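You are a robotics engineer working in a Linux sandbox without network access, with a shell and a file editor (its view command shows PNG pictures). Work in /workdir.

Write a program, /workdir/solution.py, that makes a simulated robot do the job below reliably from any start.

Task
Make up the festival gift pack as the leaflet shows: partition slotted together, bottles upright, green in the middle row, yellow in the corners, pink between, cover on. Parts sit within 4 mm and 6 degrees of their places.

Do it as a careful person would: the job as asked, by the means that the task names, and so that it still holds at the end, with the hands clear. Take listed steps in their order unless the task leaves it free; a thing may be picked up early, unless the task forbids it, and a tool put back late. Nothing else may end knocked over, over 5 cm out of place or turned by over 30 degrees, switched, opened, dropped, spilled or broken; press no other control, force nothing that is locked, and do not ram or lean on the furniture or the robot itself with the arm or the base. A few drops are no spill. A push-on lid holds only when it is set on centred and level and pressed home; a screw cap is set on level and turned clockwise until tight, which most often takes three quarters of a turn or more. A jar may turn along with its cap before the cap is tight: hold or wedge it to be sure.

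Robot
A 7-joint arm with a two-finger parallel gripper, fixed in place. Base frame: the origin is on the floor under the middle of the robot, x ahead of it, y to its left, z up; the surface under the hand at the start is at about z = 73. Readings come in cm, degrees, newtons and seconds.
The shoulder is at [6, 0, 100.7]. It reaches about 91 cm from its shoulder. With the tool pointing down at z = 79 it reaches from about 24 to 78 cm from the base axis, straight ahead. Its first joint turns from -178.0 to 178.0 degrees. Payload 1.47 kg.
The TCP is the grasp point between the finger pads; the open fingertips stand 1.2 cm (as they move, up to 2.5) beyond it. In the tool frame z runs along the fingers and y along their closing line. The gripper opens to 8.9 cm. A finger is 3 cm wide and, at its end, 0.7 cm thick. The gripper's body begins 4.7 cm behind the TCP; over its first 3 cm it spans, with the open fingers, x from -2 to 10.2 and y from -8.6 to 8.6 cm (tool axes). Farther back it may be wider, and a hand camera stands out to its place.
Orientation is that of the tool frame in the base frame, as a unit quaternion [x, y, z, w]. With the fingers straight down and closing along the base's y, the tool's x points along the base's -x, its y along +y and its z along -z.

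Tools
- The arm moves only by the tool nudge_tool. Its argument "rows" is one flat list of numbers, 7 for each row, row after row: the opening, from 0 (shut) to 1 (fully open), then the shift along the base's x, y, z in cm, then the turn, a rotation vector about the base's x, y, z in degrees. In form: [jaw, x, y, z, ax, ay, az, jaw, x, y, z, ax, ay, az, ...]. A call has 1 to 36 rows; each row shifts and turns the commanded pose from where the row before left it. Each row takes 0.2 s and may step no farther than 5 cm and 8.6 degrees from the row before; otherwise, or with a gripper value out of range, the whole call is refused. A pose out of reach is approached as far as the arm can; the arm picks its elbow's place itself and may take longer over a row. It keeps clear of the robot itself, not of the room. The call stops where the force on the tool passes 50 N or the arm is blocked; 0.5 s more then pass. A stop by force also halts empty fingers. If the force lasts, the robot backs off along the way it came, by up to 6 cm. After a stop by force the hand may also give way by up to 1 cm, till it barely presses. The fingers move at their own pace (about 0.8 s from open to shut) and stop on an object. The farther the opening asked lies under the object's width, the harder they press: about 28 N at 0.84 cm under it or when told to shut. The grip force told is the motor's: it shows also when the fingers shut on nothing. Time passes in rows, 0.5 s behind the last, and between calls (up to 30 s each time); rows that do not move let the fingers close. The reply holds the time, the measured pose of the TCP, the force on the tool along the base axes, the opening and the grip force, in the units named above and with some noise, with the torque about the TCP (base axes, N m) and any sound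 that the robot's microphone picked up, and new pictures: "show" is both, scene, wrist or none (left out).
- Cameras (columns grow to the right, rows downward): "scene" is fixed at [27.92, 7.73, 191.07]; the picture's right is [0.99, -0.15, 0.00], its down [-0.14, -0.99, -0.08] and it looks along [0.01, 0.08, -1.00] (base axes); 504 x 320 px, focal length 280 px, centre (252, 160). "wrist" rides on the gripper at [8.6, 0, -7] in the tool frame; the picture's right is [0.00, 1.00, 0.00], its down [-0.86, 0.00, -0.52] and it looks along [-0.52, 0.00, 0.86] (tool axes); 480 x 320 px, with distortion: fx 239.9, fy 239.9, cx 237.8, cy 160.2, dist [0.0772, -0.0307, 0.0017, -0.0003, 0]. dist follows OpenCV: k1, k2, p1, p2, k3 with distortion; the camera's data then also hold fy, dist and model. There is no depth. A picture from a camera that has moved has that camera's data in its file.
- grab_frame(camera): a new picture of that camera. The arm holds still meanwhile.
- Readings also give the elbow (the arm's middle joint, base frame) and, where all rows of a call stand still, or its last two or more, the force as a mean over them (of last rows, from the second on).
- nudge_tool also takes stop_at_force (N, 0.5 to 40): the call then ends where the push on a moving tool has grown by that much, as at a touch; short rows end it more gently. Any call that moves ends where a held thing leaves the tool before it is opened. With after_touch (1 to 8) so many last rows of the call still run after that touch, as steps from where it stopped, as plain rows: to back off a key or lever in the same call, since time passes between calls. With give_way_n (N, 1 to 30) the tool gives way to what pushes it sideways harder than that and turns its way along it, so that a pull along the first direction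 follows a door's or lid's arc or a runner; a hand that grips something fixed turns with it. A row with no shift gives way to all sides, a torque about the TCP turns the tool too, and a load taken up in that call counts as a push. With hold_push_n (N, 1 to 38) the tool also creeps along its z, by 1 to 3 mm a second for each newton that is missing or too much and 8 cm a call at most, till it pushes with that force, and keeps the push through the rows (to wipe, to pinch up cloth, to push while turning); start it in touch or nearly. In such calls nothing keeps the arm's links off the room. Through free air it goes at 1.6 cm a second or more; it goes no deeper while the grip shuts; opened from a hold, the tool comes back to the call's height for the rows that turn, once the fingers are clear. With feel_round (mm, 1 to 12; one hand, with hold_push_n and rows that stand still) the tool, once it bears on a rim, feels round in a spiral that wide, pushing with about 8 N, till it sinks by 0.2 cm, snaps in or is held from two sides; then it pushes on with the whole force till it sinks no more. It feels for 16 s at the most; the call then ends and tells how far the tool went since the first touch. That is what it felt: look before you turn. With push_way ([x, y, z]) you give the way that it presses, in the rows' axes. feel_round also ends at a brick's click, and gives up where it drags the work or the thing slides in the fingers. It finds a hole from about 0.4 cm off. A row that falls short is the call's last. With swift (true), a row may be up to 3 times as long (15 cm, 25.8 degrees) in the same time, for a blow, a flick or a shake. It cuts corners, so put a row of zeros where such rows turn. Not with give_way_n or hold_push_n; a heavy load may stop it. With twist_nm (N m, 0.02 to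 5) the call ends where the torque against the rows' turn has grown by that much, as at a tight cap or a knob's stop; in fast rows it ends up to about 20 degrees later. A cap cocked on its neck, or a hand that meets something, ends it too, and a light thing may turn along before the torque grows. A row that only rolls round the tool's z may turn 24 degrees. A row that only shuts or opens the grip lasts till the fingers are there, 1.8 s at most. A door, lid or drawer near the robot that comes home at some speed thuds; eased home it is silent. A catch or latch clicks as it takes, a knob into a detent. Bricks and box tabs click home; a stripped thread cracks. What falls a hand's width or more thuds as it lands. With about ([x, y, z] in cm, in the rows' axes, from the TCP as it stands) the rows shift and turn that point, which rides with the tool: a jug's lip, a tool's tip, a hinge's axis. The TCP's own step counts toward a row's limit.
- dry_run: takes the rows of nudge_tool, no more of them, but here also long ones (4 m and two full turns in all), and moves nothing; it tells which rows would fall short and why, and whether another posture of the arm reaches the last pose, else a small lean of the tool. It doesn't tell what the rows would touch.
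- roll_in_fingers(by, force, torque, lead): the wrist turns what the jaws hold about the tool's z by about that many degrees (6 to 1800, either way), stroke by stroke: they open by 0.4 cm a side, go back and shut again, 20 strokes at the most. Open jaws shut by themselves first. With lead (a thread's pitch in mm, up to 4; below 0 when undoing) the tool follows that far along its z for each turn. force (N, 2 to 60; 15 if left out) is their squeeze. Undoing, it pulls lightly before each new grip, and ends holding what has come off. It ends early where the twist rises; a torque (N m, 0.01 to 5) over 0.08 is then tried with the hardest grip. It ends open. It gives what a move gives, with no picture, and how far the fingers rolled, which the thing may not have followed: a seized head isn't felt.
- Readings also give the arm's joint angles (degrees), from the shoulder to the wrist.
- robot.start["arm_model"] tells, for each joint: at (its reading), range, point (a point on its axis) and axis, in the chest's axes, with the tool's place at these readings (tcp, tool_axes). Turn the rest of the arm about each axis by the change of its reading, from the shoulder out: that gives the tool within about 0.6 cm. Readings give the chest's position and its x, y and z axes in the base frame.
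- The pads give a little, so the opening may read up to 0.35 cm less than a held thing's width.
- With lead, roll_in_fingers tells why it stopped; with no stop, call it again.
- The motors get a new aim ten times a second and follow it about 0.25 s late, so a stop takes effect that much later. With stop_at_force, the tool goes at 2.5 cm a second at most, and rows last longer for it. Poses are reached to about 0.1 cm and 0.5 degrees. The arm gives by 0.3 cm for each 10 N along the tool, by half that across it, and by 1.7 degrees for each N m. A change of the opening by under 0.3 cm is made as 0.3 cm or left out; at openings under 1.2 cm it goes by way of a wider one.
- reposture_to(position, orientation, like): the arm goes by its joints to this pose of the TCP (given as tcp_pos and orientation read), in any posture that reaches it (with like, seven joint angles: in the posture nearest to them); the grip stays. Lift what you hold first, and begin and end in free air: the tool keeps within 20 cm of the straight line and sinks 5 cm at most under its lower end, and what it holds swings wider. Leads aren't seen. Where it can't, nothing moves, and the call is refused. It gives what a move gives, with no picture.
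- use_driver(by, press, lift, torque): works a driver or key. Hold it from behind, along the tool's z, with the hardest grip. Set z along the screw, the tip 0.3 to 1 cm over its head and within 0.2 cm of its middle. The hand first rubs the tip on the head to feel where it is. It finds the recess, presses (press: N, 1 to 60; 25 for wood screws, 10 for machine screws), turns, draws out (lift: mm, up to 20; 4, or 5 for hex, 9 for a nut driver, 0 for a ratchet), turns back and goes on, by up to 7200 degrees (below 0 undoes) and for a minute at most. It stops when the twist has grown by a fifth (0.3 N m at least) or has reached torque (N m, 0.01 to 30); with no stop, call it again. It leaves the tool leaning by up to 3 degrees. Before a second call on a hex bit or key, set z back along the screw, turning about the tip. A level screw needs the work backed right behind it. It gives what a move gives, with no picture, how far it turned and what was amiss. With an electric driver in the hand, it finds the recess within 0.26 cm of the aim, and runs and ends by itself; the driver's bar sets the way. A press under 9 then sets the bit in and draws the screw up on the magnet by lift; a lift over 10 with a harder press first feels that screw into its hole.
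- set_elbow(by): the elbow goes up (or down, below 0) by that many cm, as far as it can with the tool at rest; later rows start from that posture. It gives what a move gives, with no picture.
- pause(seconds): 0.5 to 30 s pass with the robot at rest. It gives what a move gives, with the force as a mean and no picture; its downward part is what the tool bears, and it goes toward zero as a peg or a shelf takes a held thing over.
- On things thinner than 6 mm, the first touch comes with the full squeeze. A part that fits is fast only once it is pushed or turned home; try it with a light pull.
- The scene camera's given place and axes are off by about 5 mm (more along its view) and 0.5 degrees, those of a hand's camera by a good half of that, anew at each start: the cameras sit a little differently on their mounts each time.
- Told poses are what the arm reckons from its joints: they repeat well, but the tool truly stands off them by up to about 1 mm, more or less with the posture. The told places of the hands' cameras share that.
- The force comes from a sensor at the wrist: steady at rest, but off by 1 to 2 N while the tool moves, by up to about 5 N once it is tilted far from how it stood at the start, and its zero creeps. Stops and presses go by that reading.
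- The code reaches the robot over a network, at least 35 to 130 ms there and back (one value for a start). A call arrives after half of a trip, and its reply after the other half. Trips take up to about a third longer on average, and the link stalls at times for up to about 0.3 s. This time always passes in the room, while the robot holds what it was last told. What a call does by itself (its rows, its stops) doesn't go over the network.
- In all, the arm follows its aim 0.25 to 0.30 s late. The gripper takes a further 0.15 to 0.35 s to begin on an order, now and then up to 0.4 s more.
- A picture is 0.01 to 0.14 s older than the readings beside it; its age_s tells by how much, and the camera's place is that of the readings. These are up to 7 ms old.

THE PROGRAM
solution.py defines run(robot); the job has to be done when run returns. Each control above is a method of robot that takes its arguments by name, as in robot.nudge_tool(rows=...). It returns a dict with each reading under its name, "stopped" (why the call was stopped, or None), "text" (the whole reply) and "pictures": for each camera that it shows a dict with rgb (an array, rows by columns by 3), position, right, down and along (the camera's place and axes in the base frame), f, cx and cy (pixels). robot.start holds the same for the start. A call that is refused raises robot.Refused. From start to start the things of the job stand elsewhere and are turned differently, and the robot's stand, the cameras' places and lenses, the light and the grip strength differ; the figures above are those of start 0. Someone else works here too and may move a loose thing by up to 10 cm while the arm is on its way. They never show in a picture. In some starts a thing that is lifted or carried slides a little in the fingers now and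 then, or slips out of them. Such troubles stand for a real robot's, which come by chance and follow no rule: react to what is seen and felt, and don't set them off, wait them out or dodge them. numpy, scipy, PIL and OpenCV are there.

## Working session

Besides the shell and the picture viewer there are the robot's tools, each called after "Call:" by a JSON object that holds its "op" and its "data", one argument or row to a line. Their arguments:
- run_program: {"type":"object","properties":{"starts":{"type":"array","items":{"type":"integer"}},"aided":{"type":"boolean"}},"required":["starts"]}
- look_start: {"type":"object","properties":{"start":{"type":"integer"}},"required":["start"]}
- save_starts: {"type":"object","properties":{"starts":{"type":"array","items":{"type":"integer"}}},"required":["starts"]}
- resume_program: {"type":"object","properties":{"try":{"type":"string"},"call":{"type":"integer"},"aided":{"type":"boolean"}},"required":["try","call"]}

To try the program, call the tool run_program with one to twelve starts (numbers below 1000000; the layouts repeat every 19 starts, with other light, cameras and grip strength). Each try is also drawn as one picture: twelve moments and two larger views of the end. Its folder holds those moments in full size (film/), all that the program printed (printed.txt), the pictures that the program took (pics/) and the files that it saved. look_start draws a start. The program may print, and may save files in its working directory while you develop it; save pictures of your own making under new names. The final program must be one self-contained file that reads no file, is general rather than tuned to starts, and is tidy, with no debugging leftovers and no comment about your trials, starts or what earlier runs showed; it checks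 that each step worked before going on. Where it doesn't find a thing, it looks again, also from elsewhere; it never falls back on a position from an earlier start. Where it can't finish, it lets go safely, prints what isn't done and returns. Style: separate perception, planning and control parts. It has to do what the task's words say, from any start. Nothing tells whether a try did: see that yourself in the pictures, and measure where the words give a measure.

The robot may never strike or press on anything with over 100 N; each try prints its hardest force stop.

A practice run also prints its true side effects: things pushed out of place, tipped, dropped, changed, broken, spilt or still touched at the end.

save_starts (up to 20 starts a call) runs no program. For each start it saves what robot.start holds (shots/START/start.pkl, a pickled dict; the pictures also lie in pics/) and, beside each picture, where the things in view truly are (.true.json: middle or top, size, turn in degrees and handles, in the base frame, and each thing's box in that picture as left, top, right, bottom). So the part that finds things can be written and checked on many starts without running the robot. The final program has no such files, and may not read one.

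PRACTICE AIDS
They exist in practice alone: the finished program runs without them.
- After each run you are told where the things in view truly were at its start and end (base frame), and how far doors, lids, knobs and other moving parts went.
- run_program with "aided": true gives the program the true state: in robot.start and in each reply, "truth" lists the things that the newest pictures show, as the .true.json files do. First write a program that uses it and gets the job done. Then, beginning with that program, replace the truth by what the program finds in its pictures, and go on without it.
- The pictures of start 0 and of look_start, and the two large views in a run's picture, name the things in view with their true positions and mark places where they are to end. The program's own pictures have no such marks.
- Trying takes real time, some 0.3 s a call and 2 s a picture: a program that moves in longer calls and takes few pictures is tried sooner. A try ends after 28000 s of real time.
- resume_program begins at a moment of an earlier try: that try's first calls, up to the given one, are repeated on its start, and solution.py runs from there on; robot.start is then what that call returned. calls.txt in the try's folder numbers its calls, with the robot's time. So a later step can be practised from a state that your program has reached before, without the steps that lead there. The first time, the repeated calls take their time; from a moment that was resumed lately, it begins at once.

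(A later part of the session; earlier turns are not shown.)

```bash
cd /workdir; cat src/a_head.py; python show.py 053_start7 198-202 3 0.9; cat src/x_res.py mkres.py
```

```text
"""Makes up the festival gift pack: partition, twelve bottles, cover.

Lengths are in cm, angles in degrees, forces in N. A pose is a 4 x 4 matrix in
the base frame. A part's own frame sits in the middle of its top face, with x
along its length and z up.
"""
import contextlib
import functools
import itertools
import math
from dataclasses import dataclass, replace

import cv2
import numpy as np
from scipy.ndimage import gaussian_filter1d, map_coordinates
from scipy.optimize import least_squares
from scipy.spatial.transform import Rotation

# =============================================================================
# The parts and the hand
# =============================================================================
TABLE_Z = 73.0                  # first guess; the base gives the true height
BOARD = 0.8                     # thickness of the boards that the parts wait on
BOARD_HALF = (13.0, 15.0)       # of the board with the rack and the cover
RACK_ON_BOARD = 9.4             # from its middle, toward the table's edge
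COMB = 1.5                      # height of the rack's two rows of teeth
COMB_HALF = (0.55, 5.5)
COMB_SPACING = 13.3

BASE_HEIGHT = 6.0               # the base's frame is level with its gold lip
BASE_DEPTH = 5.2
LIP_HALF = (10.45, 7.8)
LIP_SECTION = np.array([[0, 0], [0, -1.0], [0.3, 0], [0.6, -0.45], [0.6, -1.0]])
LEDGE_DEPTH = 1.0               # the cover stands on the ledge round the lip
PITCH = 5.3                     # from cell to cell

STRIP_COUNT = 5
STRIP_HEIGHT = 6.0
STRIP_THICKNESS = 0.3
STRIP_SPACING = 2.3             # in the rack
STRIP_TOPS = {                  # the stretches of each strip's upper edge
    'long': [(-10.25, -5.8), (-4.8, -0.5), (0.5, 4.8), (5.8, 10.25)],
    'short': [(-7.55, 7.55)],
}
STRIP_LENGTH = {'long': 20.7, 'short': 15.4}
STRIP_SLOTS = {                 # their middles, along the strip and up from its centre
    'long': [(-PITCH, 1.5), (0, 1.5), (PITCH, 1.5)],
    'short': [(-PITCH / 2, -1.5), (PITCH / 2, -1.5)],
}

BOTTLES_PER_COLOUR = 4
BOTTLE_HEIGHT = 12.4
BOTTLE_RADIUS = 2.25
CAP_HEIGHT = 1.8
CAP_RADIUS = 1.41               # at the rim of its top
CAP_ROUNDING = 0.1              # how far that rim lies under the top
BOTTLE_PROFILE = ([0, CAP_HEIGHT, 2.2, 5.0, BOTTLE_HEIGHT], [1.5, 1.5, 1.3, BOTTLE_RADIUS, BOTTLE_RADIUS])
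LABEL = (6.2, 10.2)             # from and to which depth under the top it reaches
COLOURS = ('green', 'pink', 'yellow')

COVER_HEIGHT = 9.0
COVER_HALF = (11.45, 8.8)
RIBBON_HALF_WIDTH = 1.1
KNOB_RADIUS = 1.85
KNOB_HEIGHT = 2.5

FULL_GAP = 8.88
FINGER_HALF_WIDTH = 1.5
FINGER_PROFILE = ([0, 0.85, 0.9, 4.3, 7.1],             # distances from its tip,
                  [0.75, 0.75, 1.42, 1.42, 4.4],        # its thickness there
                  [FINGER_HALF_WIDTH] * 2 + [1.0] * 3)  # and half its width
FINGERTIP = 2.45                # how far nearly shut fingers reach beyond the TCP


# =============================================================================
# Geometry
# =============================================================================
def frame(position=(0, 0, 0), yaw=0.0, turn=None):
    """The pose at a position, turned by yaw about z or by a Rotation."""
    pose = np.eye(4)
    if turn is None:
        turn = Rotation.from_euler('z', yaw, degrees=True)
    pose[:3, :3] = turn.as_matrix()
    pose[:3, 3] = position
    return pose


def small_move(six):
    """The pose for a shift and a rotation vector."""
    return frame(six[:3], turn=Rotation.from_rotvec(six[3:], degrees=True))


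def small_moves(sixes):
    """The poses for an array of shifts and rotation vectors."""
    poses = np.tile(np.eye(4), (len(sixes), 1, 1))
    poses[:, :3, :3] = Rotation.from_rotvec(sixes[:, 3:], degrees=True).as_matrix()
    poses[:, :3, 3] = sixes[:, :3]
    return poses


def rolled(angle):
    """The turn about x."""
    return small_move((0, 0, 0, angle, 0, 0))


def shifted(pose, shift):
    """The pose moved along the base's axes."""
    return frame(shift) @ pose


def raised(pose, height):
    return shifted(pose, (0, 0, height))


def inverse(pose):
    return np.linalg.inv(pose)


def transform(pose, points):
    return np.asarray(points, float) @ pose[:3, :3].T + pose[:3, 3]


def rotation_of(pose):
    return Rotation.from_matrix(pose[:3, :3])


def yaw_of(pose):
    """The yaw, taken from the y axis so that a lean about y doesn't change it."""
    return math.degrees(math.atan2(-pose[0, 1], pose[1, 1]))


def yaw_along(pose):
    """The yaw, taken from the x axis so that a roll about x doesn't change it."""
    return math.degrees(math.atan2(pose[1, 0], pose[0, 0]))


def tilt_of(pose):
    return math.degrees(math.acos(min(1.0, abs(pose[2, 2]))))


def roll_of(pose):
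    """How far a pose is turned about its own x axis."""
    return math.degrees(math.atan2(pose[2, 1], pose[2, 2]))


def wrap(angle, period=360.0):
    return (angle + period / 2) % period - period / 2


def normalised(vectors):
    return vectors / (np.linalg.norm(vectors, axis=-1, keepdims=True) + 1e-9)


def unit(angle):
    """The level unit vector at an angle from x."""
    return np.array([math.cos(math.radians(angle)), math.sin(math.radians(angle)), 0.0])


def nearest_way_round(pose, yaw):
    """The pose of a part whose two ends are alike, named so that its yaw is nearest to the one given."""
    return pose @ frame(yaw=180 * round(wrap(yaw - yaw_of(pose)) / 180))


def levelled(pose):
    return frame(pose[:3, 3], yaw_along(pose))


def apart(a, b):
    """The level distance between two poses."""
    return float(np.linalg.norm(a[:2, 3] - b[:2, 3]))


    def __init__(s, robot):
        import pickle
        st = pickle.loads(b'\x80\x04\x95}\x08\x00\x00\x00\x00\x00\x00}\x94(\x8c\x05table\x94\x8c\x16numpy._core.multiarray\x94\x8c\x06scalar\x94\x93\x94\x8c\x05numpy\x94\x8c\x05dtype\x94\x93\x94\x8c\x02f8\x94\x89\x88\x87\x94R\x94(K\x03\x8c\x01<\x94NNNJ\xff\xff\xff\xffJ\xff\xff\xff\xffK\x00t\x94bC\x08\xbb\x87`\\cKR@\x94\x86\x94R\x94\x8c\x04base\x94h\x02\x8c\x0c_reconstruct\x94\x93\x94h\x05\x8c\x07ndarray\x94\x93\x94K\x00\x85\x94C\x01b\x94\x87\x94R\x94(K\x01K\x04K\x04\x86\x94h\n\x89C\x80\xe7\xdb"9\x83\xe9\xca??O.-\xe3H\xef?\x00\x00\x00\x00\x00\x00\x00\x00G0\x00\\\xf3pB@?O.-\xe3H\xef\xbf\xeb\xdb"9\x83\xe9\xca?\x00\x00\x00\x00\x00\x00\x00\x00c\\\x17\xc4\xa5\xf3@@\x00\x00\x00\x00\x00\x00\x00\x00\x00\x00\x00\x00\x00\x00\x00\x00\xfe\xff\xff\xff\xff\xff\xef?\xbb\x87`\\c\xcbS@\x00\x00\x00\x00\x00\x00\x00\x00\x00\x00\x00\x00\x00\x00\x00\x00\x00\x00\x00\x00\x00\x00\x00\x00\x00\x00\x00\x00\x00\x00\xf0?\x94t\x94b\x8c\x04rack\x94h\x12h\x14K\x00\x85\x94h\x16\x87\x94R\x94(K\x01K\x04K\x04\x86\x94h\n\x89C\x80\xde4a\x17\x92\xe6\xe7?\x10\xd2xy2G\xe5?\x00\x00\x00\x00\x00\x00\x00\x00\xc5\xdc&\x0c/\xe2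 @\x10\xd2xy2G\xe5\xbf\xde4a\x17\x92\xe6\xe7?\x00\x00\x00\x00\x00\x00\x00\x80\x08!\xa0\x1a\x03PI@\x00\x00\x00\x00\x00\x00\x00\x80\x00\x00\x00\x00\x00\x00\x00\x00\x00\x00\x00\x00\x00\x00\xf0?\xee\xba\x93\x8f\x96\xfeS@\x00\x00\x00\x00\x00\x00\x00\x00\x00\x00\x00\x00\x00\x00\x00\x00\x00\x00\x00\x00\x00\x00\x00\x00\x00\x00\x00\x00\x00\x00\xf0?\x94t\x94b\x8c\x05cover\x94h\x12h\x14K\x00\x85\x94h\x16\x87\x94R\x94(K\x01K\x04K\x04\x86\x94h\n\x89C\x80\x1e\xc7\xc0\xe0\xca\xeb\xe7\xbf_\xab\x04zSA\xe5\xbf\x00\x00\x00\x00\x00\x00\x00\x00\x11\xbfx\x8c\xfd\x9c2@`\xab\x04zSA\xe5?\x1f\xc7\xc0\xe0\xca\xeb\xe7\xbf\x00\x00\x00\x00\x00\x00\x00\x00j\x8d7\xb6=\x13O@\x00\x00\x00\x00\x00\x00\x00\x00\x00\x00\x00\x00\x00\x00\x00\x00\x00\x00\x00\x00\x00\x00\xf0?.\xbd\xf0ms\xbfT@\x00\x00\x00\x00\x00\x00\x00\x00\x00\x00\x00\x00\x00\x00\x00\x00\x00\x00\x00\x00\x00\x00\x00\x00\x00\x00\x00\x00\x00\x00\xf0?\x94t\x94b\x8c\x05crate\x94h\x12h\x14K\x00\x85\x94h\x16\x87\x94R\x94(K\x01K\x03\x85\x94h\n\x89C\x18\\$\xe0\xa6\x0c\x86N@9i\xb2\xec\x9f\x84"@\xcd\xcc\xcc\xcc\xcc\x8cU@\x94t\x94b\x8c\x06racked\x94]\x94(\x8c\x05short\x94h\x12h\x14K\x00\x85\x94h\x16\x87\x94R\x94(K\x01K\x04K\x04\x86\x94h\n\x89C\x80\xde4a\x17\x92\xe6\xe7?\x10\xd2xy2G\xe5?\x00\x00\x00\x00\x00\x00\x00\x00\x0cs\xdc\xb2>\x80 @\x10\xd2xy2G\xe5\xbf\xde4a\x17\x92\xe6\xe7?\x00\x00\x00\x00\x00\x00\x00\x00\xc6\xee\x16\x83B!I@\x00\x00\x00\x00\x00\x00\x00\x00\x00\x00\x00\x00\x00\x00\x00\x00\x00\x00\x00\x00\x00\x00\xf0?\xee\xba\x93\x8f\x96\xfeS@\x00\x00\x00\x00\x00\x00\x00\x00\x00\x00\x00\x00\x00\x00\x00\x00\x00\x00\x00\x00\x00\x00\x00\x00\x00\x00\x00\x00\x00\x00\xf0?\x94t\x94b\x86\x94h3h\x12h\x14K\x00\x85\x94h\x16\x87\x94R\x94(K\x01K\x04K\x04\x86\x94h\n\x89C\x80\xde4a\x17\x92\xe6\xe7?\x10\xd2xy2G\xe5?\x00\x00\x00\x00\x00\x00\x00\x00\xe7\\\x99\xafk\xe2\x1a@\x10\xd2xy2G\xe5\xbf\xde4a\x17\x92\xe6\xe7?\x00\x00\x00\x00\x00\x00\x00\x00\x13\ns\xa9_EH@\x00\x00\x00\x00\x00\x00\x00\x00\x00\x00\x00\x00\x00\x00\x00\x00\x00\x00\x00\x00\x00\x00\xf0?\xee\xba\x93\x8f\x96\xfeS@\x00\x00\x00\x00\x00\x00\x00\x00\x00\x00\x00\x00\x00\x00\x00\x00\x00\x00\x00\x00\x00\x00\x00\x00\x00\x00\x00\x00\x00\x00\xf0?\x94t\x94b\x86\x94e\x8c\x07waiting\x94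]\x94\x8c\x07slotted\x94]\x94(K\x00K\x01e\x8c\x04gain\x94h\x12h\x14K\x00\x85\x94h\x16\x87\x94R\x94(K\x01K\x03\x85\x94h\n\x89C\x18t\xc0n\x8f\xb5\x0cm?t\xc0n\x8f\xb5\x0cm? \xf8\x81\x1f\xf8\x81o?\x94t\x94b\x8c\x04corr\x94h\x12h\x14K\x00\x85\x94h\x16\x87\x94R\x94(K\x01K\x06\x85\x94h\n\x89C0kc\xaa9\xc0\xce\xb9\xbf\xaf\x85\xfa\xed\x82s\xd1\xbf\n"\xca\xbfR\x9f\xbd\xbf1\x9c<\x14\xebN\xd1\xbfD\xf5\xb1^3b\xb5?YD\xce\x9b\x1et\xc2\xbf\x94t\x94b\x8c\x05model\x94}\x94(\x8c\tarm_model\x94}\x94(\x8c\x02at\x94]\x94(G@Xn\xb8Q\xeb\x85\x1fG\xc03\x02\x8f\\(\xf5\xc3G\xc0NaG\xae\x14z\xe1G@Z\x14z\xe1G\xae\x14G\xc00\x8a=p\xa3\xd7\nG@U\\\xcc\xcc\xcc\xcc\xcdG\xc0a\x84(\xf5\xc2\x8f\\e\x8c\x05range\x94]\x94(]\x94(G\xc0e\xe0\x00\x00\x00\x00\x00G@e\xe0\x00\x00\x00\x00\x00e]\x94(G\xc0]\x00\x00\x00\x00\x00\x00G@]\x80\x00\x00\x00\x00\x00e]\x94(G\xc0e\xe0\x00\x00\x00\x00\x00G@e\xe0\x00\x00\x00\x00\x00e]\x94(G\xc0\x08\x00\x00\x00\x00\x00\x00G@f\xa0\x00\x00\x00\x00\x00e]\x94(G\xc0e\xe0\x00\x00\x00\x00\x00G@e\xe0\x00\x00\x00\x00\x00e]\x94(G\xc0W\xc0\x00\x00\x00\x00\x00G@f@\x00\x00\x00\x00\x00e]\x94(G\xc0e\xe0\x00\x00\x00\x00\x00G@e\xe0\x00\x00\x00\x00\x00ee\x8c\x05point\x94]\x94(]\x94(G@\x18\x00\x00\x00\x00\x00\x00G\x00\x00\x00\x00\x00\x00\x00\x00G\x00\x00\x00\x00\x00\x00\x00\x00e]\x94(G@\x18\x00\x00\x00\x00\x00\x00G\x00\x00\x00\x00\x00\x00\x00\x00G\x00\x00\x00\x00\x00\x00\x00\x00e]\x94(G@\x1d\x1e\xb8Q\xeb\x85\x1fG\xc0"\xeb\x85\x1e\xb8Q\xecG@;\xb333333e]\x94(G@\'\x00\x00\x00\x00\x00\x00G\xc0\x19\xc2\x8f\\(\xf5\xc3G@<\x8a=p\xa3\xd7\ne]\x94(G@C\xcf\\(\xf5\xc2\x8fG@,\x1e\xb8Q\xeb\x85\x1fG@@\x9a\xe1G\xae\x14{e]\x94(G@C\xcf\\(\xf5\xc2\x8fG@,\x1e\xb8Q\xeb\x85\x1fG@@\x9a\xe1G\xae\x14{e]\x94(G@F\xbc(\xf5\xc2\x8f\\G@2\xeb\x85\x1e\xb8Q\xecG@7\x82\x8f\\(\xf5\xc3ee\x8c\x04axis\x94]\x94(]\x94(G\x00\x00\x00\x00\x00\x00\x00\x00G\x00\x00\x00\x00\x00\x00\x00\x00G?\xf0\x00\x00\x00\x00\x00\x00e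]\x94(G\xbf\xef\xb5s\xea\xb3g\xa1G\xbf\xc1:\x92\xa3\x05S&G\x00\x00\x00\x00\x00\x00\x00\x00e]\x94(G?\xa6l\xf4\x1f!-wG\xbf\xd4\xa8\xc1T\xc9\x85\xf0G?\xeeA\x897K\xc6\xa8e]\x94(G\xbf\xe3\x0b\x0f\'\xbb/\xecG?\xe8\r\xed(\x8c\xe7\x04G?\xd21\xf8\xa0\x90-\xe0e]\x94(G?\xe8\x88\xcep:\xfb\x7fG?\xe4bM\xd2\xf1\xa9\xfcG\xbf\xb4`\xaad\xc2\xf88e]\x94(G\xbf\xe4r\xb0 \xc4\x9b\xa6G?\xe8\x9dIQ\x82\xa9\x93G?@bM\xd2\xf1\xa9\xfce]\x94(G\xbf@bM\xd2\xf1\xa9\xfcG?3\xa9*0U2aG\xbf\xf0\x00\x00\x00\x00\x00\x00ee\x8c\x06slides\x94]\x94(\x89\x89\x89\x89\x89\x89\x89e\x8c\x03tcp\x94]\x94(G@F\xba\xe1G\xae\x14{G@2\xeb\x85\x1e\xb8Q\xecG@!\x0f\\(\xf5\xc2\x8fe\x8c\ttool_axes\x94]\x94(]\x94(G\xbf\xf0\x00\x00\x00\x00\x00\x00G?eL\x98_\x06\xf6\x94G?@bM\xd2\xf1\xa9\xfce]\x94(G?eL\x98_\x06\xf6\x94G?\xf0\x00\x00\x00\x00\x00\x00G?3\xa9*0U2ae]\x94(G\xbf@bM\xd2\xf1\xa9\xfcG?3\xa9*0U2aG\xbf\xf0\x00\x00\x00\x00\x00\x00eeu\x8c\x0echest position\x94]\x94(G\xbf\x94z\xe1G\xae\x14{G?\x84z\xe1G\xae\x14{G@Y-p\xa3\xd7\n=euu.')
        robot.start.update(st['model'])
        d = _Dropper(robot); _Job.__init__(s, d); d.job = s
        DROP.update(only=[]); L = s.lookout
        for k in 'table base rack cover crate racked waiting'.split(): setattr(L, k, st[k])
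        L.slotted = [s.places[k] for k in st['slotted']]; L.camera.gain = st['gain']; L.camera.correction = st['corr']
    def run(s):
        place = s.to_do[0]
        for k in range(5):
            with s.attempt(place):
                if not s.pick_fallen_strip(place, False): s.pick_strip(place)
                s.handler.put(place)
            if s.lookout.inspect(place): return
        raise GiveUp('no')
"""dev: mkres.py RUN CALL -> src/x_res.py, which takes up a recorded run's state at the first seek_fallen_strip after CALL"""
import sys,pickle,glob,types,io,contextlib,numpy as np
d='runs/'+sys.argv[1]; K=int(sys.argv[2])
m=types.ModuleType('m'); sys.modules['m']=m; exec(open(d+'/solution.py').read(),m.__dict__)
start=pickle.load(open(d+'/start.pkl','rb')); calls=[c for f in sorted(glob.glob(d+'/calls[0-9]*.pkl')) for c in pickle.load(open(f,'rb'))]
class End(BaseException): pass
class Fake:
    Refused=type('Refused',(Exception,),{}); k=0
    def __getattr__(s,name):
        def g(**k):
            if s.k>=K: raise End
            if calls[s.k][0]!=name: raise s.Refused
            s.k+=1; return calls[s.k-1][2]
        return g
f=Fake(); f.start=start; job=m.Job(f)
try:
    with contextlib.redirect_stdout(io.StringIO()): job.run()
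except End: pass
L=job.lookout
st=dict(table=L.table,base=L.base,rack=L.rack,cover=L.cover,crate=L.crate,racked=L.racked,waiting=L.waiting,slotted=[job.places.index(p) for p in L.slotted],gain=L.camera.gain,corr=L.camera.correction,model={k:start[k] for k in('arm_model','chest position')})
open('src/x_res.py','w').write(f'''    def __init__(s, robot):
        import pickle
        st = pickle.loads({pickle.dumps(st)!r})
        robot.start.update(st['model'])
        d = _Dropper(robot); _Job.__init__(s, d); d.job = s
        DROP.update(only=[]); L = s.lookout
        for k in 'table base rack cover crate racked waiting'.split(): setattr(L, k, st[k])
        L.slotted = [s.places[k] for k in st['slotted']]; L.camera.gain = st['gain']; L.camera.correction = st['corr']
    def run(s):
        place = s.to_do[0]
        for k in range(5):
            with s.attempt(place):
                if not s.pick_fallen_strip(place, False): s.pick_strip(place)
                s.handler.put(place)
            if s.lookout.inspect(place): return
        raise GiveUp('no')
''')
print(st['slotted'],[(k,p[:3,3]) for k,p in L.racked])
```

```bash
cd /workdir; cat src/c_plan.py
```

```text
# =============================================================================
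# Planning: where the parts go
# =============================================================================
CARRY_HEIGHT = 15.0             # of a carried part's underside, over the table


@dataclass
class Handling:
    """What the hand has to know of a kind of part."""
    height: float
    width: float                # between the shut fingers
    opening: float              # to take it and to let it go, clear of its neighbours
    lift: float                 # how far it has to rise straight up from where it waits
    entry: float                # how far over its seat it can first touch the pack
    slide: float                # how far it may have slid down in the fingers unseen


STRIP = Handling(STRIP_HEIGHT, STRIP_THICKNESS, opening=0.95, lift=7.5, entry=6.0, slide=1.5)
FLAT_STRIP = Handling(STRIP_THICKNESS, STRIP_HEIGHT, opening=6.9, lift=8.0, entry=1.5, slide=1.5)
BOTTLE = Handling(BOTTLE_HEIGHT, 2.9, opening=3.8, lift=14.2, entry=6.0, slide=1.5)
FALLEN_BOTTLE = replace(BOTTLE, width=2 * BOTTLE_RADIUS, opening=6.2)
COVER = Handling(COVER_HEIGHT, 3.55, opening=6.0, lift=5.0, entry=8.2, slide=0.35)


@dataclass(eq=False)
class Place:
    """Where a part ends up, in the base's frame."""
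    kind: str                   # 'long' or 'short' for a strip, a bottle's colour, or 'cover'
    pose: np.ndarray

    @property
    def handling(self):
        return STRIP if self.kind in STRIP_TOPS else BOTTLE if self.kind in COLOURS else COVER

    @property
    def name(self):
        return self.kind + (' strip' if self.handling is STRIP else ' bottle' if self.handling is BOTTLE else '')

    @property
    def drop(self):
        """From the carrying height down to the seat."""
        return CARRY_HEIGHT + self.handling.height - BASE_HEIGHT - self.pose[2, 3]

    def rises(self, part, base):
        """How far a part has to rise to the carrying height: straight up, and in all."""
        whole = (base @ self.pose)[2, 3] + self.drop - part[2, 3]
        return min(self.handling.lift, whole), whole


COVER_PLACE = Place('cover', frame((0, 0, COVER_HEIGHT - LEDGE_DEPTH)))

# A strip's poses in the frame of the cover, whose y axis points toward the robot.
STANDING_ON_COVER = frame((0, COVER_HALF[1] - 2.0, STRIP_HEIGHT))
LEANING_ON_COVER = frame((0, COVER_HALF[1] - 5.0, 0.1)) @ rolled(-35) @ frame((0, 0, STRIP_HEIGHT))


def lies_flat(strip):
    return 45 < abs(roll_of(strip)) < 135


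def upended(strip):
    """The frame in the middle of a strip's lower edge, as if that were its top."""
    return strip @ frame((0, 0, -STRIP_HEIGHT)) @ rolled(180)


def face_of(strip):
    """The frame in the middle of a lying strip, with z out of its upper face."""
    return strip @ frame((0, 0, -STRIP_HEIGHT / 2)) @ rolled(-math.copysign(90, roll_of(strip)))


def resting(strip, table):
    """A strip's pose, lifted so far that neither of its long edges lies under the table's top."""
    lowest = min(strip[2, 3], upended(strip)[2, 3])
    return raised(strip, max(0.0, table + STRIP_THICKNESS / 2 - lowest))


def jutting_from_cover(strip):
    """The pose, in the cover's frame, in which a lying strip's upper edge juts out toward the robot."""
    return frame((0, COVER_HALF[1] + 2.2, STRIP_THICKNESS / 2)) @ rolled(-90) @ frame(yaw=180 * (roll_of(strip) > 0))


def toppled(top, axis):
    """The pose of a bottle with its top at a point, named so that its y is level and its x points upward."""
    pitch = math.degrees(math.acos(axis[2]))
    return frame(top, math.degrees(math.atan2(-axis[1], -axis[0]))) @ small_move((0, 0, 0, 0, -pitch, 0))


def axis_of(bottle, margin=0.0):
    """Points along a bottle's axis, from a margin under its top to a margin over its foot."""
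    return transform(bottle, np.outer(np.linspace(margin, BOTTLE_HEIGHT - margin, 7), (0, 0, -1)))


def leaflet():
    """The places in the order in which they are filled."""
    def strips(kind, spots, yaw):
        return [Place(kind, frame((x * PITCH, y * PITCH, STRIP_HEIGHT - BASE_DEPTH), yaw)) for x, y in spots]

    def bottles(colour, columns, rows):
        return [Place(colour, frame((x * PITCH, y * PITCH, BOTTLE_HEIGHT - BASE_DEPTH))) for y in rows for x in columns]

    return (strips('long', [(0, 0.5), (0, -0.5)], 0)
            + strips('short', [(0, 0), (1, 0), (-1, 0)], 90)
            + bottles('green', (-0.5, 0.5, -1.5, 1.5), (0,))
            + bottles('yellow', (-1.5, 1.5), (1, -1))
            + bottles('pink', (-0.5, 0.5), (1, -1))
            + [COVER_PLACE])


# =============================================================================
# Planning: poses and paths of the hand
# =============================================================================
TRAVEL_HEIGHT = 25.0            # of the empty hand, over the table
MARGIN = 0.15                   # between the hand and what it passes
UPRIGHT_CAMERA = 29.0           # the lean at which the camera looks straight down
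LEANS = range(-24, 25, 8)       # with which a strip can be held
STRIP_DEPTH = 1.7               # of the fingertips under a strip's upper edge, where there is room
CAP_DEPTH = CAP_HEIGHT - 0.25   # they stay above the cap's lower edge, where they could catch as they open


def hand(position, heading, lean=0.0, roll=0.0):
    """A pose of the tool with the fingers down.

    The camera looks along the heading; a lean swings the fingertips toward the camera's side, a roll sideways.
    """
    turn = Rotation.from_euler('ZXY', [heading, roll, lean], degrees=True) * Rotation.from_quat([0, 1, 0, 0])
    return frame(position, turn=turn)


def at_least(pose, z):
    return raised(pose, max(0.0, z - pose[2, 3]))


def eased(count):
    """Shares of a way, in at least count steps, that begin and end slowly."""
    t = np.linspace(0, 1, max(1, math.ceil(count)) + 1)[1:]
    return t * t * (3 - 2 * t)


def between(start, goal, shares):
    turn = (rotation_of(goal) * rotation_of(start).inv()).as_rotvec()
    return [frame(start[:3, 3] + share * (goal[:3, 3] - start[:3, 3]),
                  turn=Rotation.from_rotvec(share * turn) * rotation_of(start)) for share in shares]


def separation(start, goal):
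    """The distance and the angle between two poses."""
    return (np.linalg.norm(goal[:3, 3] - start[:3, 3]),
            math.degrees((rotation_of(goal) * rotation_of(start).inv()).magnitude()))


def straight(start, goal, pace):
    """An eased straight path; pace is the mean length of a step."""
    length, turn = separation(start, goal)
    return between(start, goal, eased(max(length / pace, turn / 5.0)))


def steady(start, goal, pace):
    """A straight path in even steps."""
    length, turn = separation(start, goal)
    count = max(1, math.ceil(max(length / pace, turn / 8.5)))
    return between(start, goal, np.arange(1, count + 1) / count)


def cheapest_first(options):
    return [option for _, option in sorted(options, key=lambda pair: pair[0])]


def holds_along(kind):
    return np.linspace(-1, 1, 11) * (STRIP_LENGTH[kind] / 2 - 0.9)


@functools.lru_cache
def hand_points(opening):
    """Points all over the fingers, the space between them and the front of the gripper's body, in the tool's frame."""
    knots, thicknesses, widths = FINGER_PROFILE
    backs = np.union1d(knots, np.arange(4.3, 7.1, 0.4))
    sections = zip(backs, np.interp(backs, knots, thicknesses), np.interp(backs, knots, widths))
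    fingers = [(x * width, y * (opening / 2 + thickness), FINGERTIP - back)
               for back, thickness, width in sections for x in (-1, 0, 1) for y in np.linspace(-1, 1, 25)]
    body = itertools.product((-2, 2, 6, 10.2), np.linspace(-1, 1, 7) * min(8.6, opening / 2 + 5.2), (-4.7, -7.7))
    return np.array(fingers + list(body))


@dataclass
class Grip:
    """How the hand takes a part from above."""
    turn: float                 # the hand's heading in the part's frame
    lean: float
    depth: float                # of the middle of the fingertips, under the part's top
    opening: float
    along: float = 0.0          # from the part's middle
    aside: float = 0.0
    askew: float = 0.0          # the hand's roll about the part's x axis
    lead_in: tuple = ()         # the grips by way of which the open fingers come in

    def pose(self, part):
        tips = hand((self.along, self.aside, -self.depth), self.turn, self.lean)
        return part @ rolled(self.askew) @ tips @ frame((0, 0, -FINGERTIP))

    def way_in(self, part):
        return [grip.pose(part) for grip in (*self.lead_in, self)]

    def hover(self, part, height):
        """The pose from which the fingers set out."""
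        first = (*self.lead_in, self)[0]
        return replace(first, depth=first.depth - height).pose(part)

    def held(self, part, tool):
        """The part's pose in the tool's frame, once the fingers have centred it and turned it their way."""
        held = inverse(tool) @ part @ rolled(self.askew)
        held[1, 3] = 0.0
        return held

    def skewed(self, askew):
        """The grip with the hand rolled about a strip's upper edge, and opened so far that the strip still fits."""
        deepest = self.depth + FINGER_HALF_WIDTH * abs(math.sin(math.radians(self.lean)))
        slant = deepest * math.tan(math.radians(askew))
        return replace(self, askew=askew, aside=self.aside - slant / 2, opening=self.opening + abs(slant))


class HeadOnGrip(Grip):
    """A grip to which the hand comes along its fingers, however the part lies."""

    def hover(self, part, height):
        return self.pose(part) @ frame((0, 0, -height))


def edge_grip(turn, lean, along, askew, play=0.9):
    """A grip across the width of a lying strip, in the frame of its face."""
    span, rise, _ = STRIP_HEIGHT * unit(abs(askew))
    return Grip(turn, lean, rise / 2 + 0.1, span + play, along, askew=askew)


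class Obstacles:
    """Things that stand in the hand's way, each given by the pose and the half sizes of its top."""

    def __init__(self, blocks):
        self.inverses = inverse(np.array([pose for pose, _ in blocks]))
        self.halves = np.array([half for _, half in blocks])

    def gaps(self, points):
        """How far each of some points keeps from them all."""
        points = self.inverses[:, :3, :3] @ points.T + self.inverses[:, :3, 3:]
        return np.maximum((np.abs(points[:, :2]) - self.halves[..., None]).max(1), points[:, 2]).min(0)

    def room(self, pose, opening):
        return self.gaps(transform(pose, hand_points(opening))).min()

    def choose(self, grips, part):
        """The first grip that leaves the hand room enough, else the one that leaves it most; None if all collide."""
        best, most = None, -0.03
        for grip in grips:
            if self.room(grip.pose(part), grip.opening) > most:
                poses = grip.way_in(part) + [grip.hover(part, height) for height in (1, 3, 6, 10)]
                room = min(self.room(pose, grip.opening) for pose in poses)
                if room > MARGIN:
                    return grip
                if room > most:
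                    best, most = grip, room + 0.02
        return best


class Planner:
    """Chooses poses and paths that suit the arm."""

    def __init__(self, start, camera):
        model = start['arm_model']
        chest = np.array(start['chest position'], float)
        self.camera = camera
        self.angles = np.array(model['at'], float)
        self.axes = np.array(model['axis'], float)
        self.points = np.array(model['point'], float) + chest
        self.tool = frame(np.array(model['tcp']) + chest, turn=Rotation.from_matrix(np.transpose(model['tool_axes'])))
        self.shoulder, elbow, wrist = self.points[[1, 3, 5]]
        self.arm_length = np.linalg.norm(elbow - self.shoulder) + np.linalg.norm(wrist - elbow)
        x, y, z = transform(inverse(self.tool), wrist)
        self.wrist_back, self.wrist_side = -z, math.hypot(x, y)

    # ---- the arm's reach -----------------------------------------------------
    def bearing(self, position):
        return math.degrees(math.atan2(position[1] - self.shoulder[1], position[0] - self.shoulder[0]))

    def radius(self, position):
        return math.hypot(*(position[:2] - self.shoulder[:2]))

    def around(self, bearing, radius, z):
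        return np.array([*self.shoulder[:2], z]) + radius * unit(bearing)

    def homeward(self, position):
        """The heading at which the camera looks back at the robot and the last joint is centred."""
        return self.bearing(position) + 180

    def twist(self, pose):
        return wrap(yaw_of(pose) - self.homeward(pose[:3, 3]))

    def spare_reach(self, pose):
        """How far the arm is from being stretched out."""
        flange = transform(pose, (0, 0, -self.wrist_back)) - self.shoulder
        along = flange @ pose[:3, 2]
        across = math.sqrt(flange @ flange - along ** 2)
        return self.arm_length - math.hypot(along, across - self.wrist_side)

    def strain(self, poses):
        """How badly a set of poses suits the arm; 0 is best."""
        return max(10 * max(0.0, 4.0 - self.spare_reach(p)) + 0.03 * abs(self.twist(p))
                   + max(0.0, abs(self.twist(p)) - 120) for p in poses)

    def within_reach(self, pose):
        """The pose, drawn toward the robot as far as the arm needs."""
        while self.spare_reach(pose) < 1.5 and self.radius(pose[:3, 3]) > 35:
            pose = shifted(pose, -unit(self.bearing(pose[:3, 3])))
        return pose

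    def forward(self, angles):
        pose = self.tool
        for point, axis, change in list(zip(self.points, self.axes, angles - self.angles))[::-1]:
            pose = frame(point, turn=Rotation.from_rotvec(axis * change, degrees=True)) @ frame(-point) @ pose
        return pose

    def posture(self, pose):
        """Joint angles for a pose, with the elbow up."""
        def errors(angles):
            miss = inverse(pose) @ self.forward(angles)
            return np.r_[miss[:3, 3], 20 * rotation_of(miss).as_rotvec(), 0.05 * angles[2]]
        guess = [self.bearing(pose[:3, 3]), 10, 0, 100, 0, 70, -self.twist(pose)]
        return least_squares(errors, guess, ftol=1e-3, max_nfev=15).x

    def swing(self, start, goal, pace):
        """An eased path round the robot's axis that keeps the last joint within its range."""
        def parts(pose):
            position = pose[:3, 3]
            lean = (rotation_of(pose) * rotation_of(hand((0, 0, 0), yaw_of(pose))).inv()).as_rotvec(degrees=True)
            lean = Rotation.from_euler('z', -yaw_of(pose), degrees=True).apply(lean)
            return np.r_[self.bearing(position), self.radius(position), position[2], self.twist(pose), lean]

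        def pose_at(values):
            position = self.around(*values[:3])
            lean = frame(turn=Rotation.from_rotvec(values[4:], degrees=True))
            return frame(position, self.homeward(position) + values[3]) @ lean @ hand((0, 0, 0), 0)

        first, change = parts(start), parts(goal) - parts(start)
        length = np.linalg.norm([math.radians(change[0]) * max(first[1], first[1] + change[1]), *change[1:3]])
        turn = np.linalg.norm([change[0] + change[3], *change[4:]])
        return [pose_at(first + change * share) for share in eased(max(length / pace, turn / 5.0))]

    # ---- where to look from --------------------------------------------------
    def station(self, point, distance, heading=None, lean=UPRIGHT_CAMERA, roll=0.0):
        """The tool's pose that puts a point in the middle of the picture, as nearly as the arm can."""
        pose = hand((0, 0, 0), self.homeward(point) if heading is None else heading, lean, roll)
        return self.within_reach(shifted(pose, point - transform(pose @ self.camera.mount, (0, 0, distance))))

    def stations_round(self, point, distance, heading=None):
        """Stations for a search: straight over a point, then farther off and on all sides."""
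        turned = frame(point, self.bearing(point))
        return [self.station(transform(turned, (outward, aside, 0)), distance + farther, heading)
                for outward, aside, farther in ((0, 0, 0), (0, 7, 2), (0, -7, 2), (-9, 0, 8),
                                                (0, 15, 12), (9, 0, 12), (0, -15, 12))]

    def stations_aslant(self, point, heading=None):
        """Stations that show a point from above and aslant from four sides."""
        return [self.station(point, 30, heading, lean, roll)
                for lean, roll in ((UPRIGHT_CAMERA, 0), (22, 27), (0, 0), (22, -27), (52, 0))]

    def stations_over_base(self, over, base):
        """Stations from which the base shows past a part that is carried at the pose over."""
        eye = (over @ self.camera.mount)[:3, 3]
        heading = frame(yaw=yaw_of(over))
        shift = base[:3, 3] - transform(heading, (11 * (1 - tilt_of(over) / 35), 0, 0)) - eye
        shift[2] = max(0.0, base[2, 3] + 28 - eye[2])
        return [over] + [self.within_reach(shifted(over, shift + transform(heading, offset)))
                         for offset in ((0, 0, 0), (-6, 0, 8), (-3, 9, 8), (-3, -9, 8))]

    # ---- how to take a part and put it down ----------------------------------
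    def way_round(self, place, base, held):
        """The turn about the upright with which a held part goes into its place most easily, and the strain."""
        over = raised(base @ place.pose, place.drop)
        turns = [self.homeward(over[:3, 3]) - yaw_of(over @ inverse(held))] if place.handling is BOTTLE else [0, 180]
        return min((self.strain([over @ frame(yaw=turn) @ inverse(held)]), turn) for turn in turns)[::-1]

    def effort(self, grip, part, place, base):
        pose = grip.pose(part)
        return (0.15 * abs(grip.lean) + self.strain([pose, raised(pose, place.rises(part, base)[0])])
                + self.way_round(place, base, grip.held(part, pose))[1])

    def easiest(self, grips, part, place, base):
        return min(grips, key=lambda grip: self.effort(grip, part, place, base))

    def strip_grip(self, part, place, base, turns=(0, 180)):
        grips = [Grip(turn, lean, STRIP_DEPTH, STRIP.opening) for turn in turns for lean in LEANS]
        return self.easiest(grips, part, place, base)

    def rack_grips(self, part, place, base):
        """Grips for a strip in the rack, best first. In some the open fingers come in askew and push it aside."""
        plain, options = self.strip_grip(part, place, base), []
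        depths, straddles = (STRIP_DEPTH, 1.15, 0.85), (0.65, 1.15, STRIP_DEPTH)
        asides = (0, 0.1, -0.1, 0.25, -0.25, 0.4, -0.4, 0.55, -0.55)
        for depth, straddle, askew, aside in itertools.product(depths, straddles, range(-21, 22, 7), asides):
            astride = replace(plain, depth=min(straddle, depth), aside=aside)
            entry = replace(astride, aside=np.clip(aside / 2, -0.2, 0.2)).skewed(askew)
            options.append((0.1 * abs(askew) + 3 * abs(aside) - depth - 0.5 * astride.depth,
                            replace(astride, depth=depth, opening=entry.opening, lead_in=(entry, astride))))
        return cheapest_first(options)

    def face_grips(self, part, kind, cover):
        """Grips over the upper edge of a fallen strip, best first."""
        options, stand = [], Place(kind, STANDING_ON_COVER)
        rolls = {np.clip(roll_of(part), -60, 60), *range(-60, 61, 10)}
        holds = list(itertools.product(holds_along(kind), (STRIP_DEPTH, 1.15, 0.75), (0, 0.15, -0.15)))
        for turn, lean, roll in itertools.product((0, 180), LEANS, rolls):
            plain, askew = Grip(turn, lean, STRIP_DEPTH, STRIP.opening), roll - roll_of(part)
            if abs(askew) < 45:
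                cost = 0.2 * self.effort(plain.skewed(askew), part, stand, cover) + 0.1 * abs(askew)
                options += [(cost + 0.2 * abs(along) - 2 * depth + 3 * abs(aside),
                             replace(plain, depth=depth, along=along, aside=aside).skewed(askew))
                            for along, depth, aside in holds]
        return (grip for grip in cheapest_first(options) if self.reaches(grip, part))

    def edge_grips(self, face, kind, rest):
        """Grips across the width of a lying strip that is to be laid down near the pose rest, best first.

        The more level the hand, the better its lower finger catches an edge that rests on the table.
        """
        options = []
        for turn, lean, roll in itertools.product((0, 180), LEANS, range(-49, 50, 7)):
            askew = roll - roll_of(face)
            if abs(askew) < 26:
                for along in holds_along(kind):
                    grip = edge_grip(turn, lean, along, askew)
                    strain = self.strain([grip.pose(face), replace(grip, askew=0).hover(rest, 5)])
                    options.append((0.5 * abs(lean) + 0.6 * abs(roll) + abs(along) + strain, grip))
        return (grip for grip in cheapest_first(options) if self.reaches(grip, face) and self.lays(grip, rest))

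    def lays(self, grip, rest):
        """Whether a strip that is held by its edges can be laid down near the pose rest."""
        return any(self.spare_reach(replace(grip, askew=0).hover(rest @ frame((x, 0, 0)), 2)) > 0.5 for x in (0, 8, -8))

    def freeing_shift(self, face, kind, obstacles, bed, rest):
        """The shortest shift that brings a lying strip flat onto its bed, with room to pinch it; None if none does."""
        top, half = bed
        flat = levelled(raised(face, top[2, 3] + STRIP_THICKNESS / 2 - face[2, 3]))
        edges = transform(flat, np.array([(x, y, 0) for x in np.linspace(-0.5, 0.5, 11) for y in (-0.5, 0.5)])
                          * (STRIP_LENGTH[kind], STRIP_HEIGHT, 0))
        least = np.minimum(obstacles.gaps(edges), 0.0) - 0.4
        pinches = [edge_grip(turn, lean, along, askew, play=1.5)
                   for turn in (0, 180) for along in holds_along(kind)[::2]
                   for lean, askew in ((0, 0), (16, 0), (-16, 0), (0, 21), (0, -21))]
        pinches = [grip for grip in pinches if self.lays(grip, rest)]
        for length, angle in itertools.product((1.5, 3, 4.5, 6, 8, 11, 14), range(0, 360, 15)):
            shift = length * unit(yaw_of(flat) + angle)
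            gaps = np.array([obstacles.gaps(edges + share * shift) for share in (0.25, 0.5, 0.75, 1)])
            goal = shifted(flat, shift)
            borne = (np.abs(transform(inverse(top), goal[:3, 3])[:2]) < np.subtract(half, 0.8)).all()
            if borne and (gaps > least).all() and gaps[-1].min() > -0.1:
                if any(self.reaches(grip, goal) and obstacles.room(grip.pose(goal), grip.opening) > MARGIN
                       for grip in pinches):
                    return shift
        return None

    def touching_grips(self, face, kind, shift):
        """Ways to set the shut fingertips on a lying strip so as to shift it, best first."""
        options = []
        for turn, lean, along in itertools.product(range(0, 360, 90), LEANS, holds_along(kind)):
            grip = Grip(turn, lean, -0.8, 0.0, along)
            strain = self.strain([grip.pose(face), grip.pose(shifted(face, shift))])
            options.append((0.3 * abs(lean) + abs(along) + strain, grip))
        return cheapest_first(options)

    def pushing_grips(self, part, kind, length):
        """Ways to set the shut fingers behind a leaning strip and push it a length along its x, best first."""
        options, roll = [], roll_of(part)
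        behind = -math.copysign(STRIP_LENGTH[kind] / 2 + FINGER_HALF_WIDTH, length)
        downs = np.arange(0.5, STRIP_HEIGHT, 0.75)
        for turn, lean, down, wide in itertools.product(range(0, 360, 90), LEANS, downs, (0, 0.4, 0.8)):
            depth, aside, _ = down * unit(roll) + [1.0, math.copysign(wide, roll), 0]
            start, middle, end = (Grip(turn, lean, depth, 0.0, behind + share * length, aside, -roll)
                                  for share in (-0.5, 0.3, 1))
            strain = self.strain([start.pose(part), end.pose(part)])
            options.append((0.1 * abs(lean) + 0.5 * abs(down - 3) + 2 * wide + strain,
                            replace(end, lead_in=(start, middle))))
        return (grip for grip in cheapest_first(options) if self.reaches(grip, part))

    def reaches(self, grip, part):
        return min(self.spare_reach(grip.hover(part, 10)), self.spare_reach(raised(grip.pose(part), STRIP.lift))) > 0.5

    def spot_on_cover(self, cover, poses, held):
        """Of some poses on the cover, also moved along it, the one that a held part gets to most easily."""
        spots = [(0.1 * abs(x), cover @ frame((x, 0, 0)) @ pose) for pose in poses for x in (0, 4, -4, 8, -8)]
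        options = [(cost + self.strain([raised(spot @ inverse(held), 5)]), spot) for cost, spot in spots]
        return cheapest_first(options)[0]

    def bottle_grip(self, part, place, base):
        turn = self.homeward(part[:3, 3]) - yaw_of(part)
        grips = [Grip(turn, lean, CAP_DEPTH, BOTTLE.opening) for lean in range(0, 31, 6)]
        return self.easiest(grips, part, place, base)

    def side_grips(self, part, leans):
        """Grips round a fallen bottle's body, or else round its cap, that keep it clear of the palm, best first."""
        options = []
        for lean, roll, depth in itertools.product(leans, range(-42, 43, 14), (0.7, *np.arange(5.5, 11.0))):
            along, across, _ = unit(abs(lean))
            if depth * abs(along) + CAP_RADIUS < 5.5:
                cost = 0.7 * abs(depth - 7.5) + 0.3 * max(0, lean - 72) + 0.1 * abs(roll)
                for reach, play in ((1.3, 1.7), (1.3, 0.9), (0.8, 0.9), (0.5, 0.7)):
                    x, y, _ = -reach * across * unit(roll)
                    opening = 2 * np.interp(depth, *BOTTLE_PROFILE) + play
                    grip = HeadOnGrip(roll + 180 * (lean < 0), lean, depth + reach * along, opening, x, y)
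                    options.append((cost - 2 * reach, grip))
        return self.feasible(options, part)

    def righting_grips(self, part):
        """Grips with which a fallen bottle can be stood up: by the cap while it only leans, else by the body."""
        by_cap = [(0.05 * abs(lean), HeadOnGrip(turn, lean, CAP_DEPTH, 4.6))
                  for turn in (0, 180) for lean in range(-18, 31, 6) if tilt_of(part) < 50]
        return self.feasible(by_cap, part) + self.side_grips(part, range(60, 91, 6))

    def feasible(self, options, part):
        """Of some (cost, grip) pairs, the grips that the arm can get to, best first."""
        poses = [grip.pose(part) for _, grip in options]
        return cheapest_first([(cost + 0.1 * tilt_of(pose) + self.strain([pose]), grip)
                               for (cost, grip), pose in zip(options, poses)
                               if self.reaches(grip, part) and abs(self.twist(pose)) < 160 and pose[2, 2] < -0.7])

    def spot_on_crate(self, crate, obstacles, grip):
        """A pose in which a bottle can be laid on the crate, side-on to the robot and clear of the others; or None."""
        bearing, options = self.bearing(crate), []
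        for turn, x, y in itertools.product((90, -90), (0, 4, -4, 8, -8), (0, 4, -4)):
            axis, middle = unit(bearing + turn), transform(frame(crate, bearing), (x, y, BOTTLE_RADIUS))
            spot = toppled(middle + axis * BOTTLE_HEIGHT / 2, axis)
            fits_in = obstacles.gaps(axis_of(spot)).min() > BOTTLE_RADIUS + 2
            if fits_in and obstacles.room(grip.pose(spot), FULL_GAP) > 1.5:
                options.append((0.3 * math.hypot(x, y) + self.strain([grip.pose(spot)]), spot))
        return next(iter(cheapest_first(options)), None)

    def cover_grip(self, part, place, base):
        """The fingers meet two of the knob's ten lobes and stay just off the top."""
        return self.easiest([Grip(turn, lean, -0.45 - FINGER_HALF_WIDTH * math.sin(math.radians(lean)), COVER.opening)
                             for turn in range(0, 360, 36) for lean in range(0, 37, 6)], part, place, base)

    def way_out(self, grip, part, place, base):
        """The corners of the way from a grip up to the carrying height. The wide cover also has to miss the leaflet."""
        start = grip.pose(part)
        lifted, clear = (raised(start, rise) for rise in place.rises(part, base))
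        clear = self.within_reach(clear)
        position = clear[:3, 3]
        inward = max(0.0, self.radius(position) - self.radius(base[:3, 3]) - 4) if place.handling is COVER else 0.0
        return [start, lifted, clear, shifted(clear, -inward * unit(self.bearing(position)))]
```

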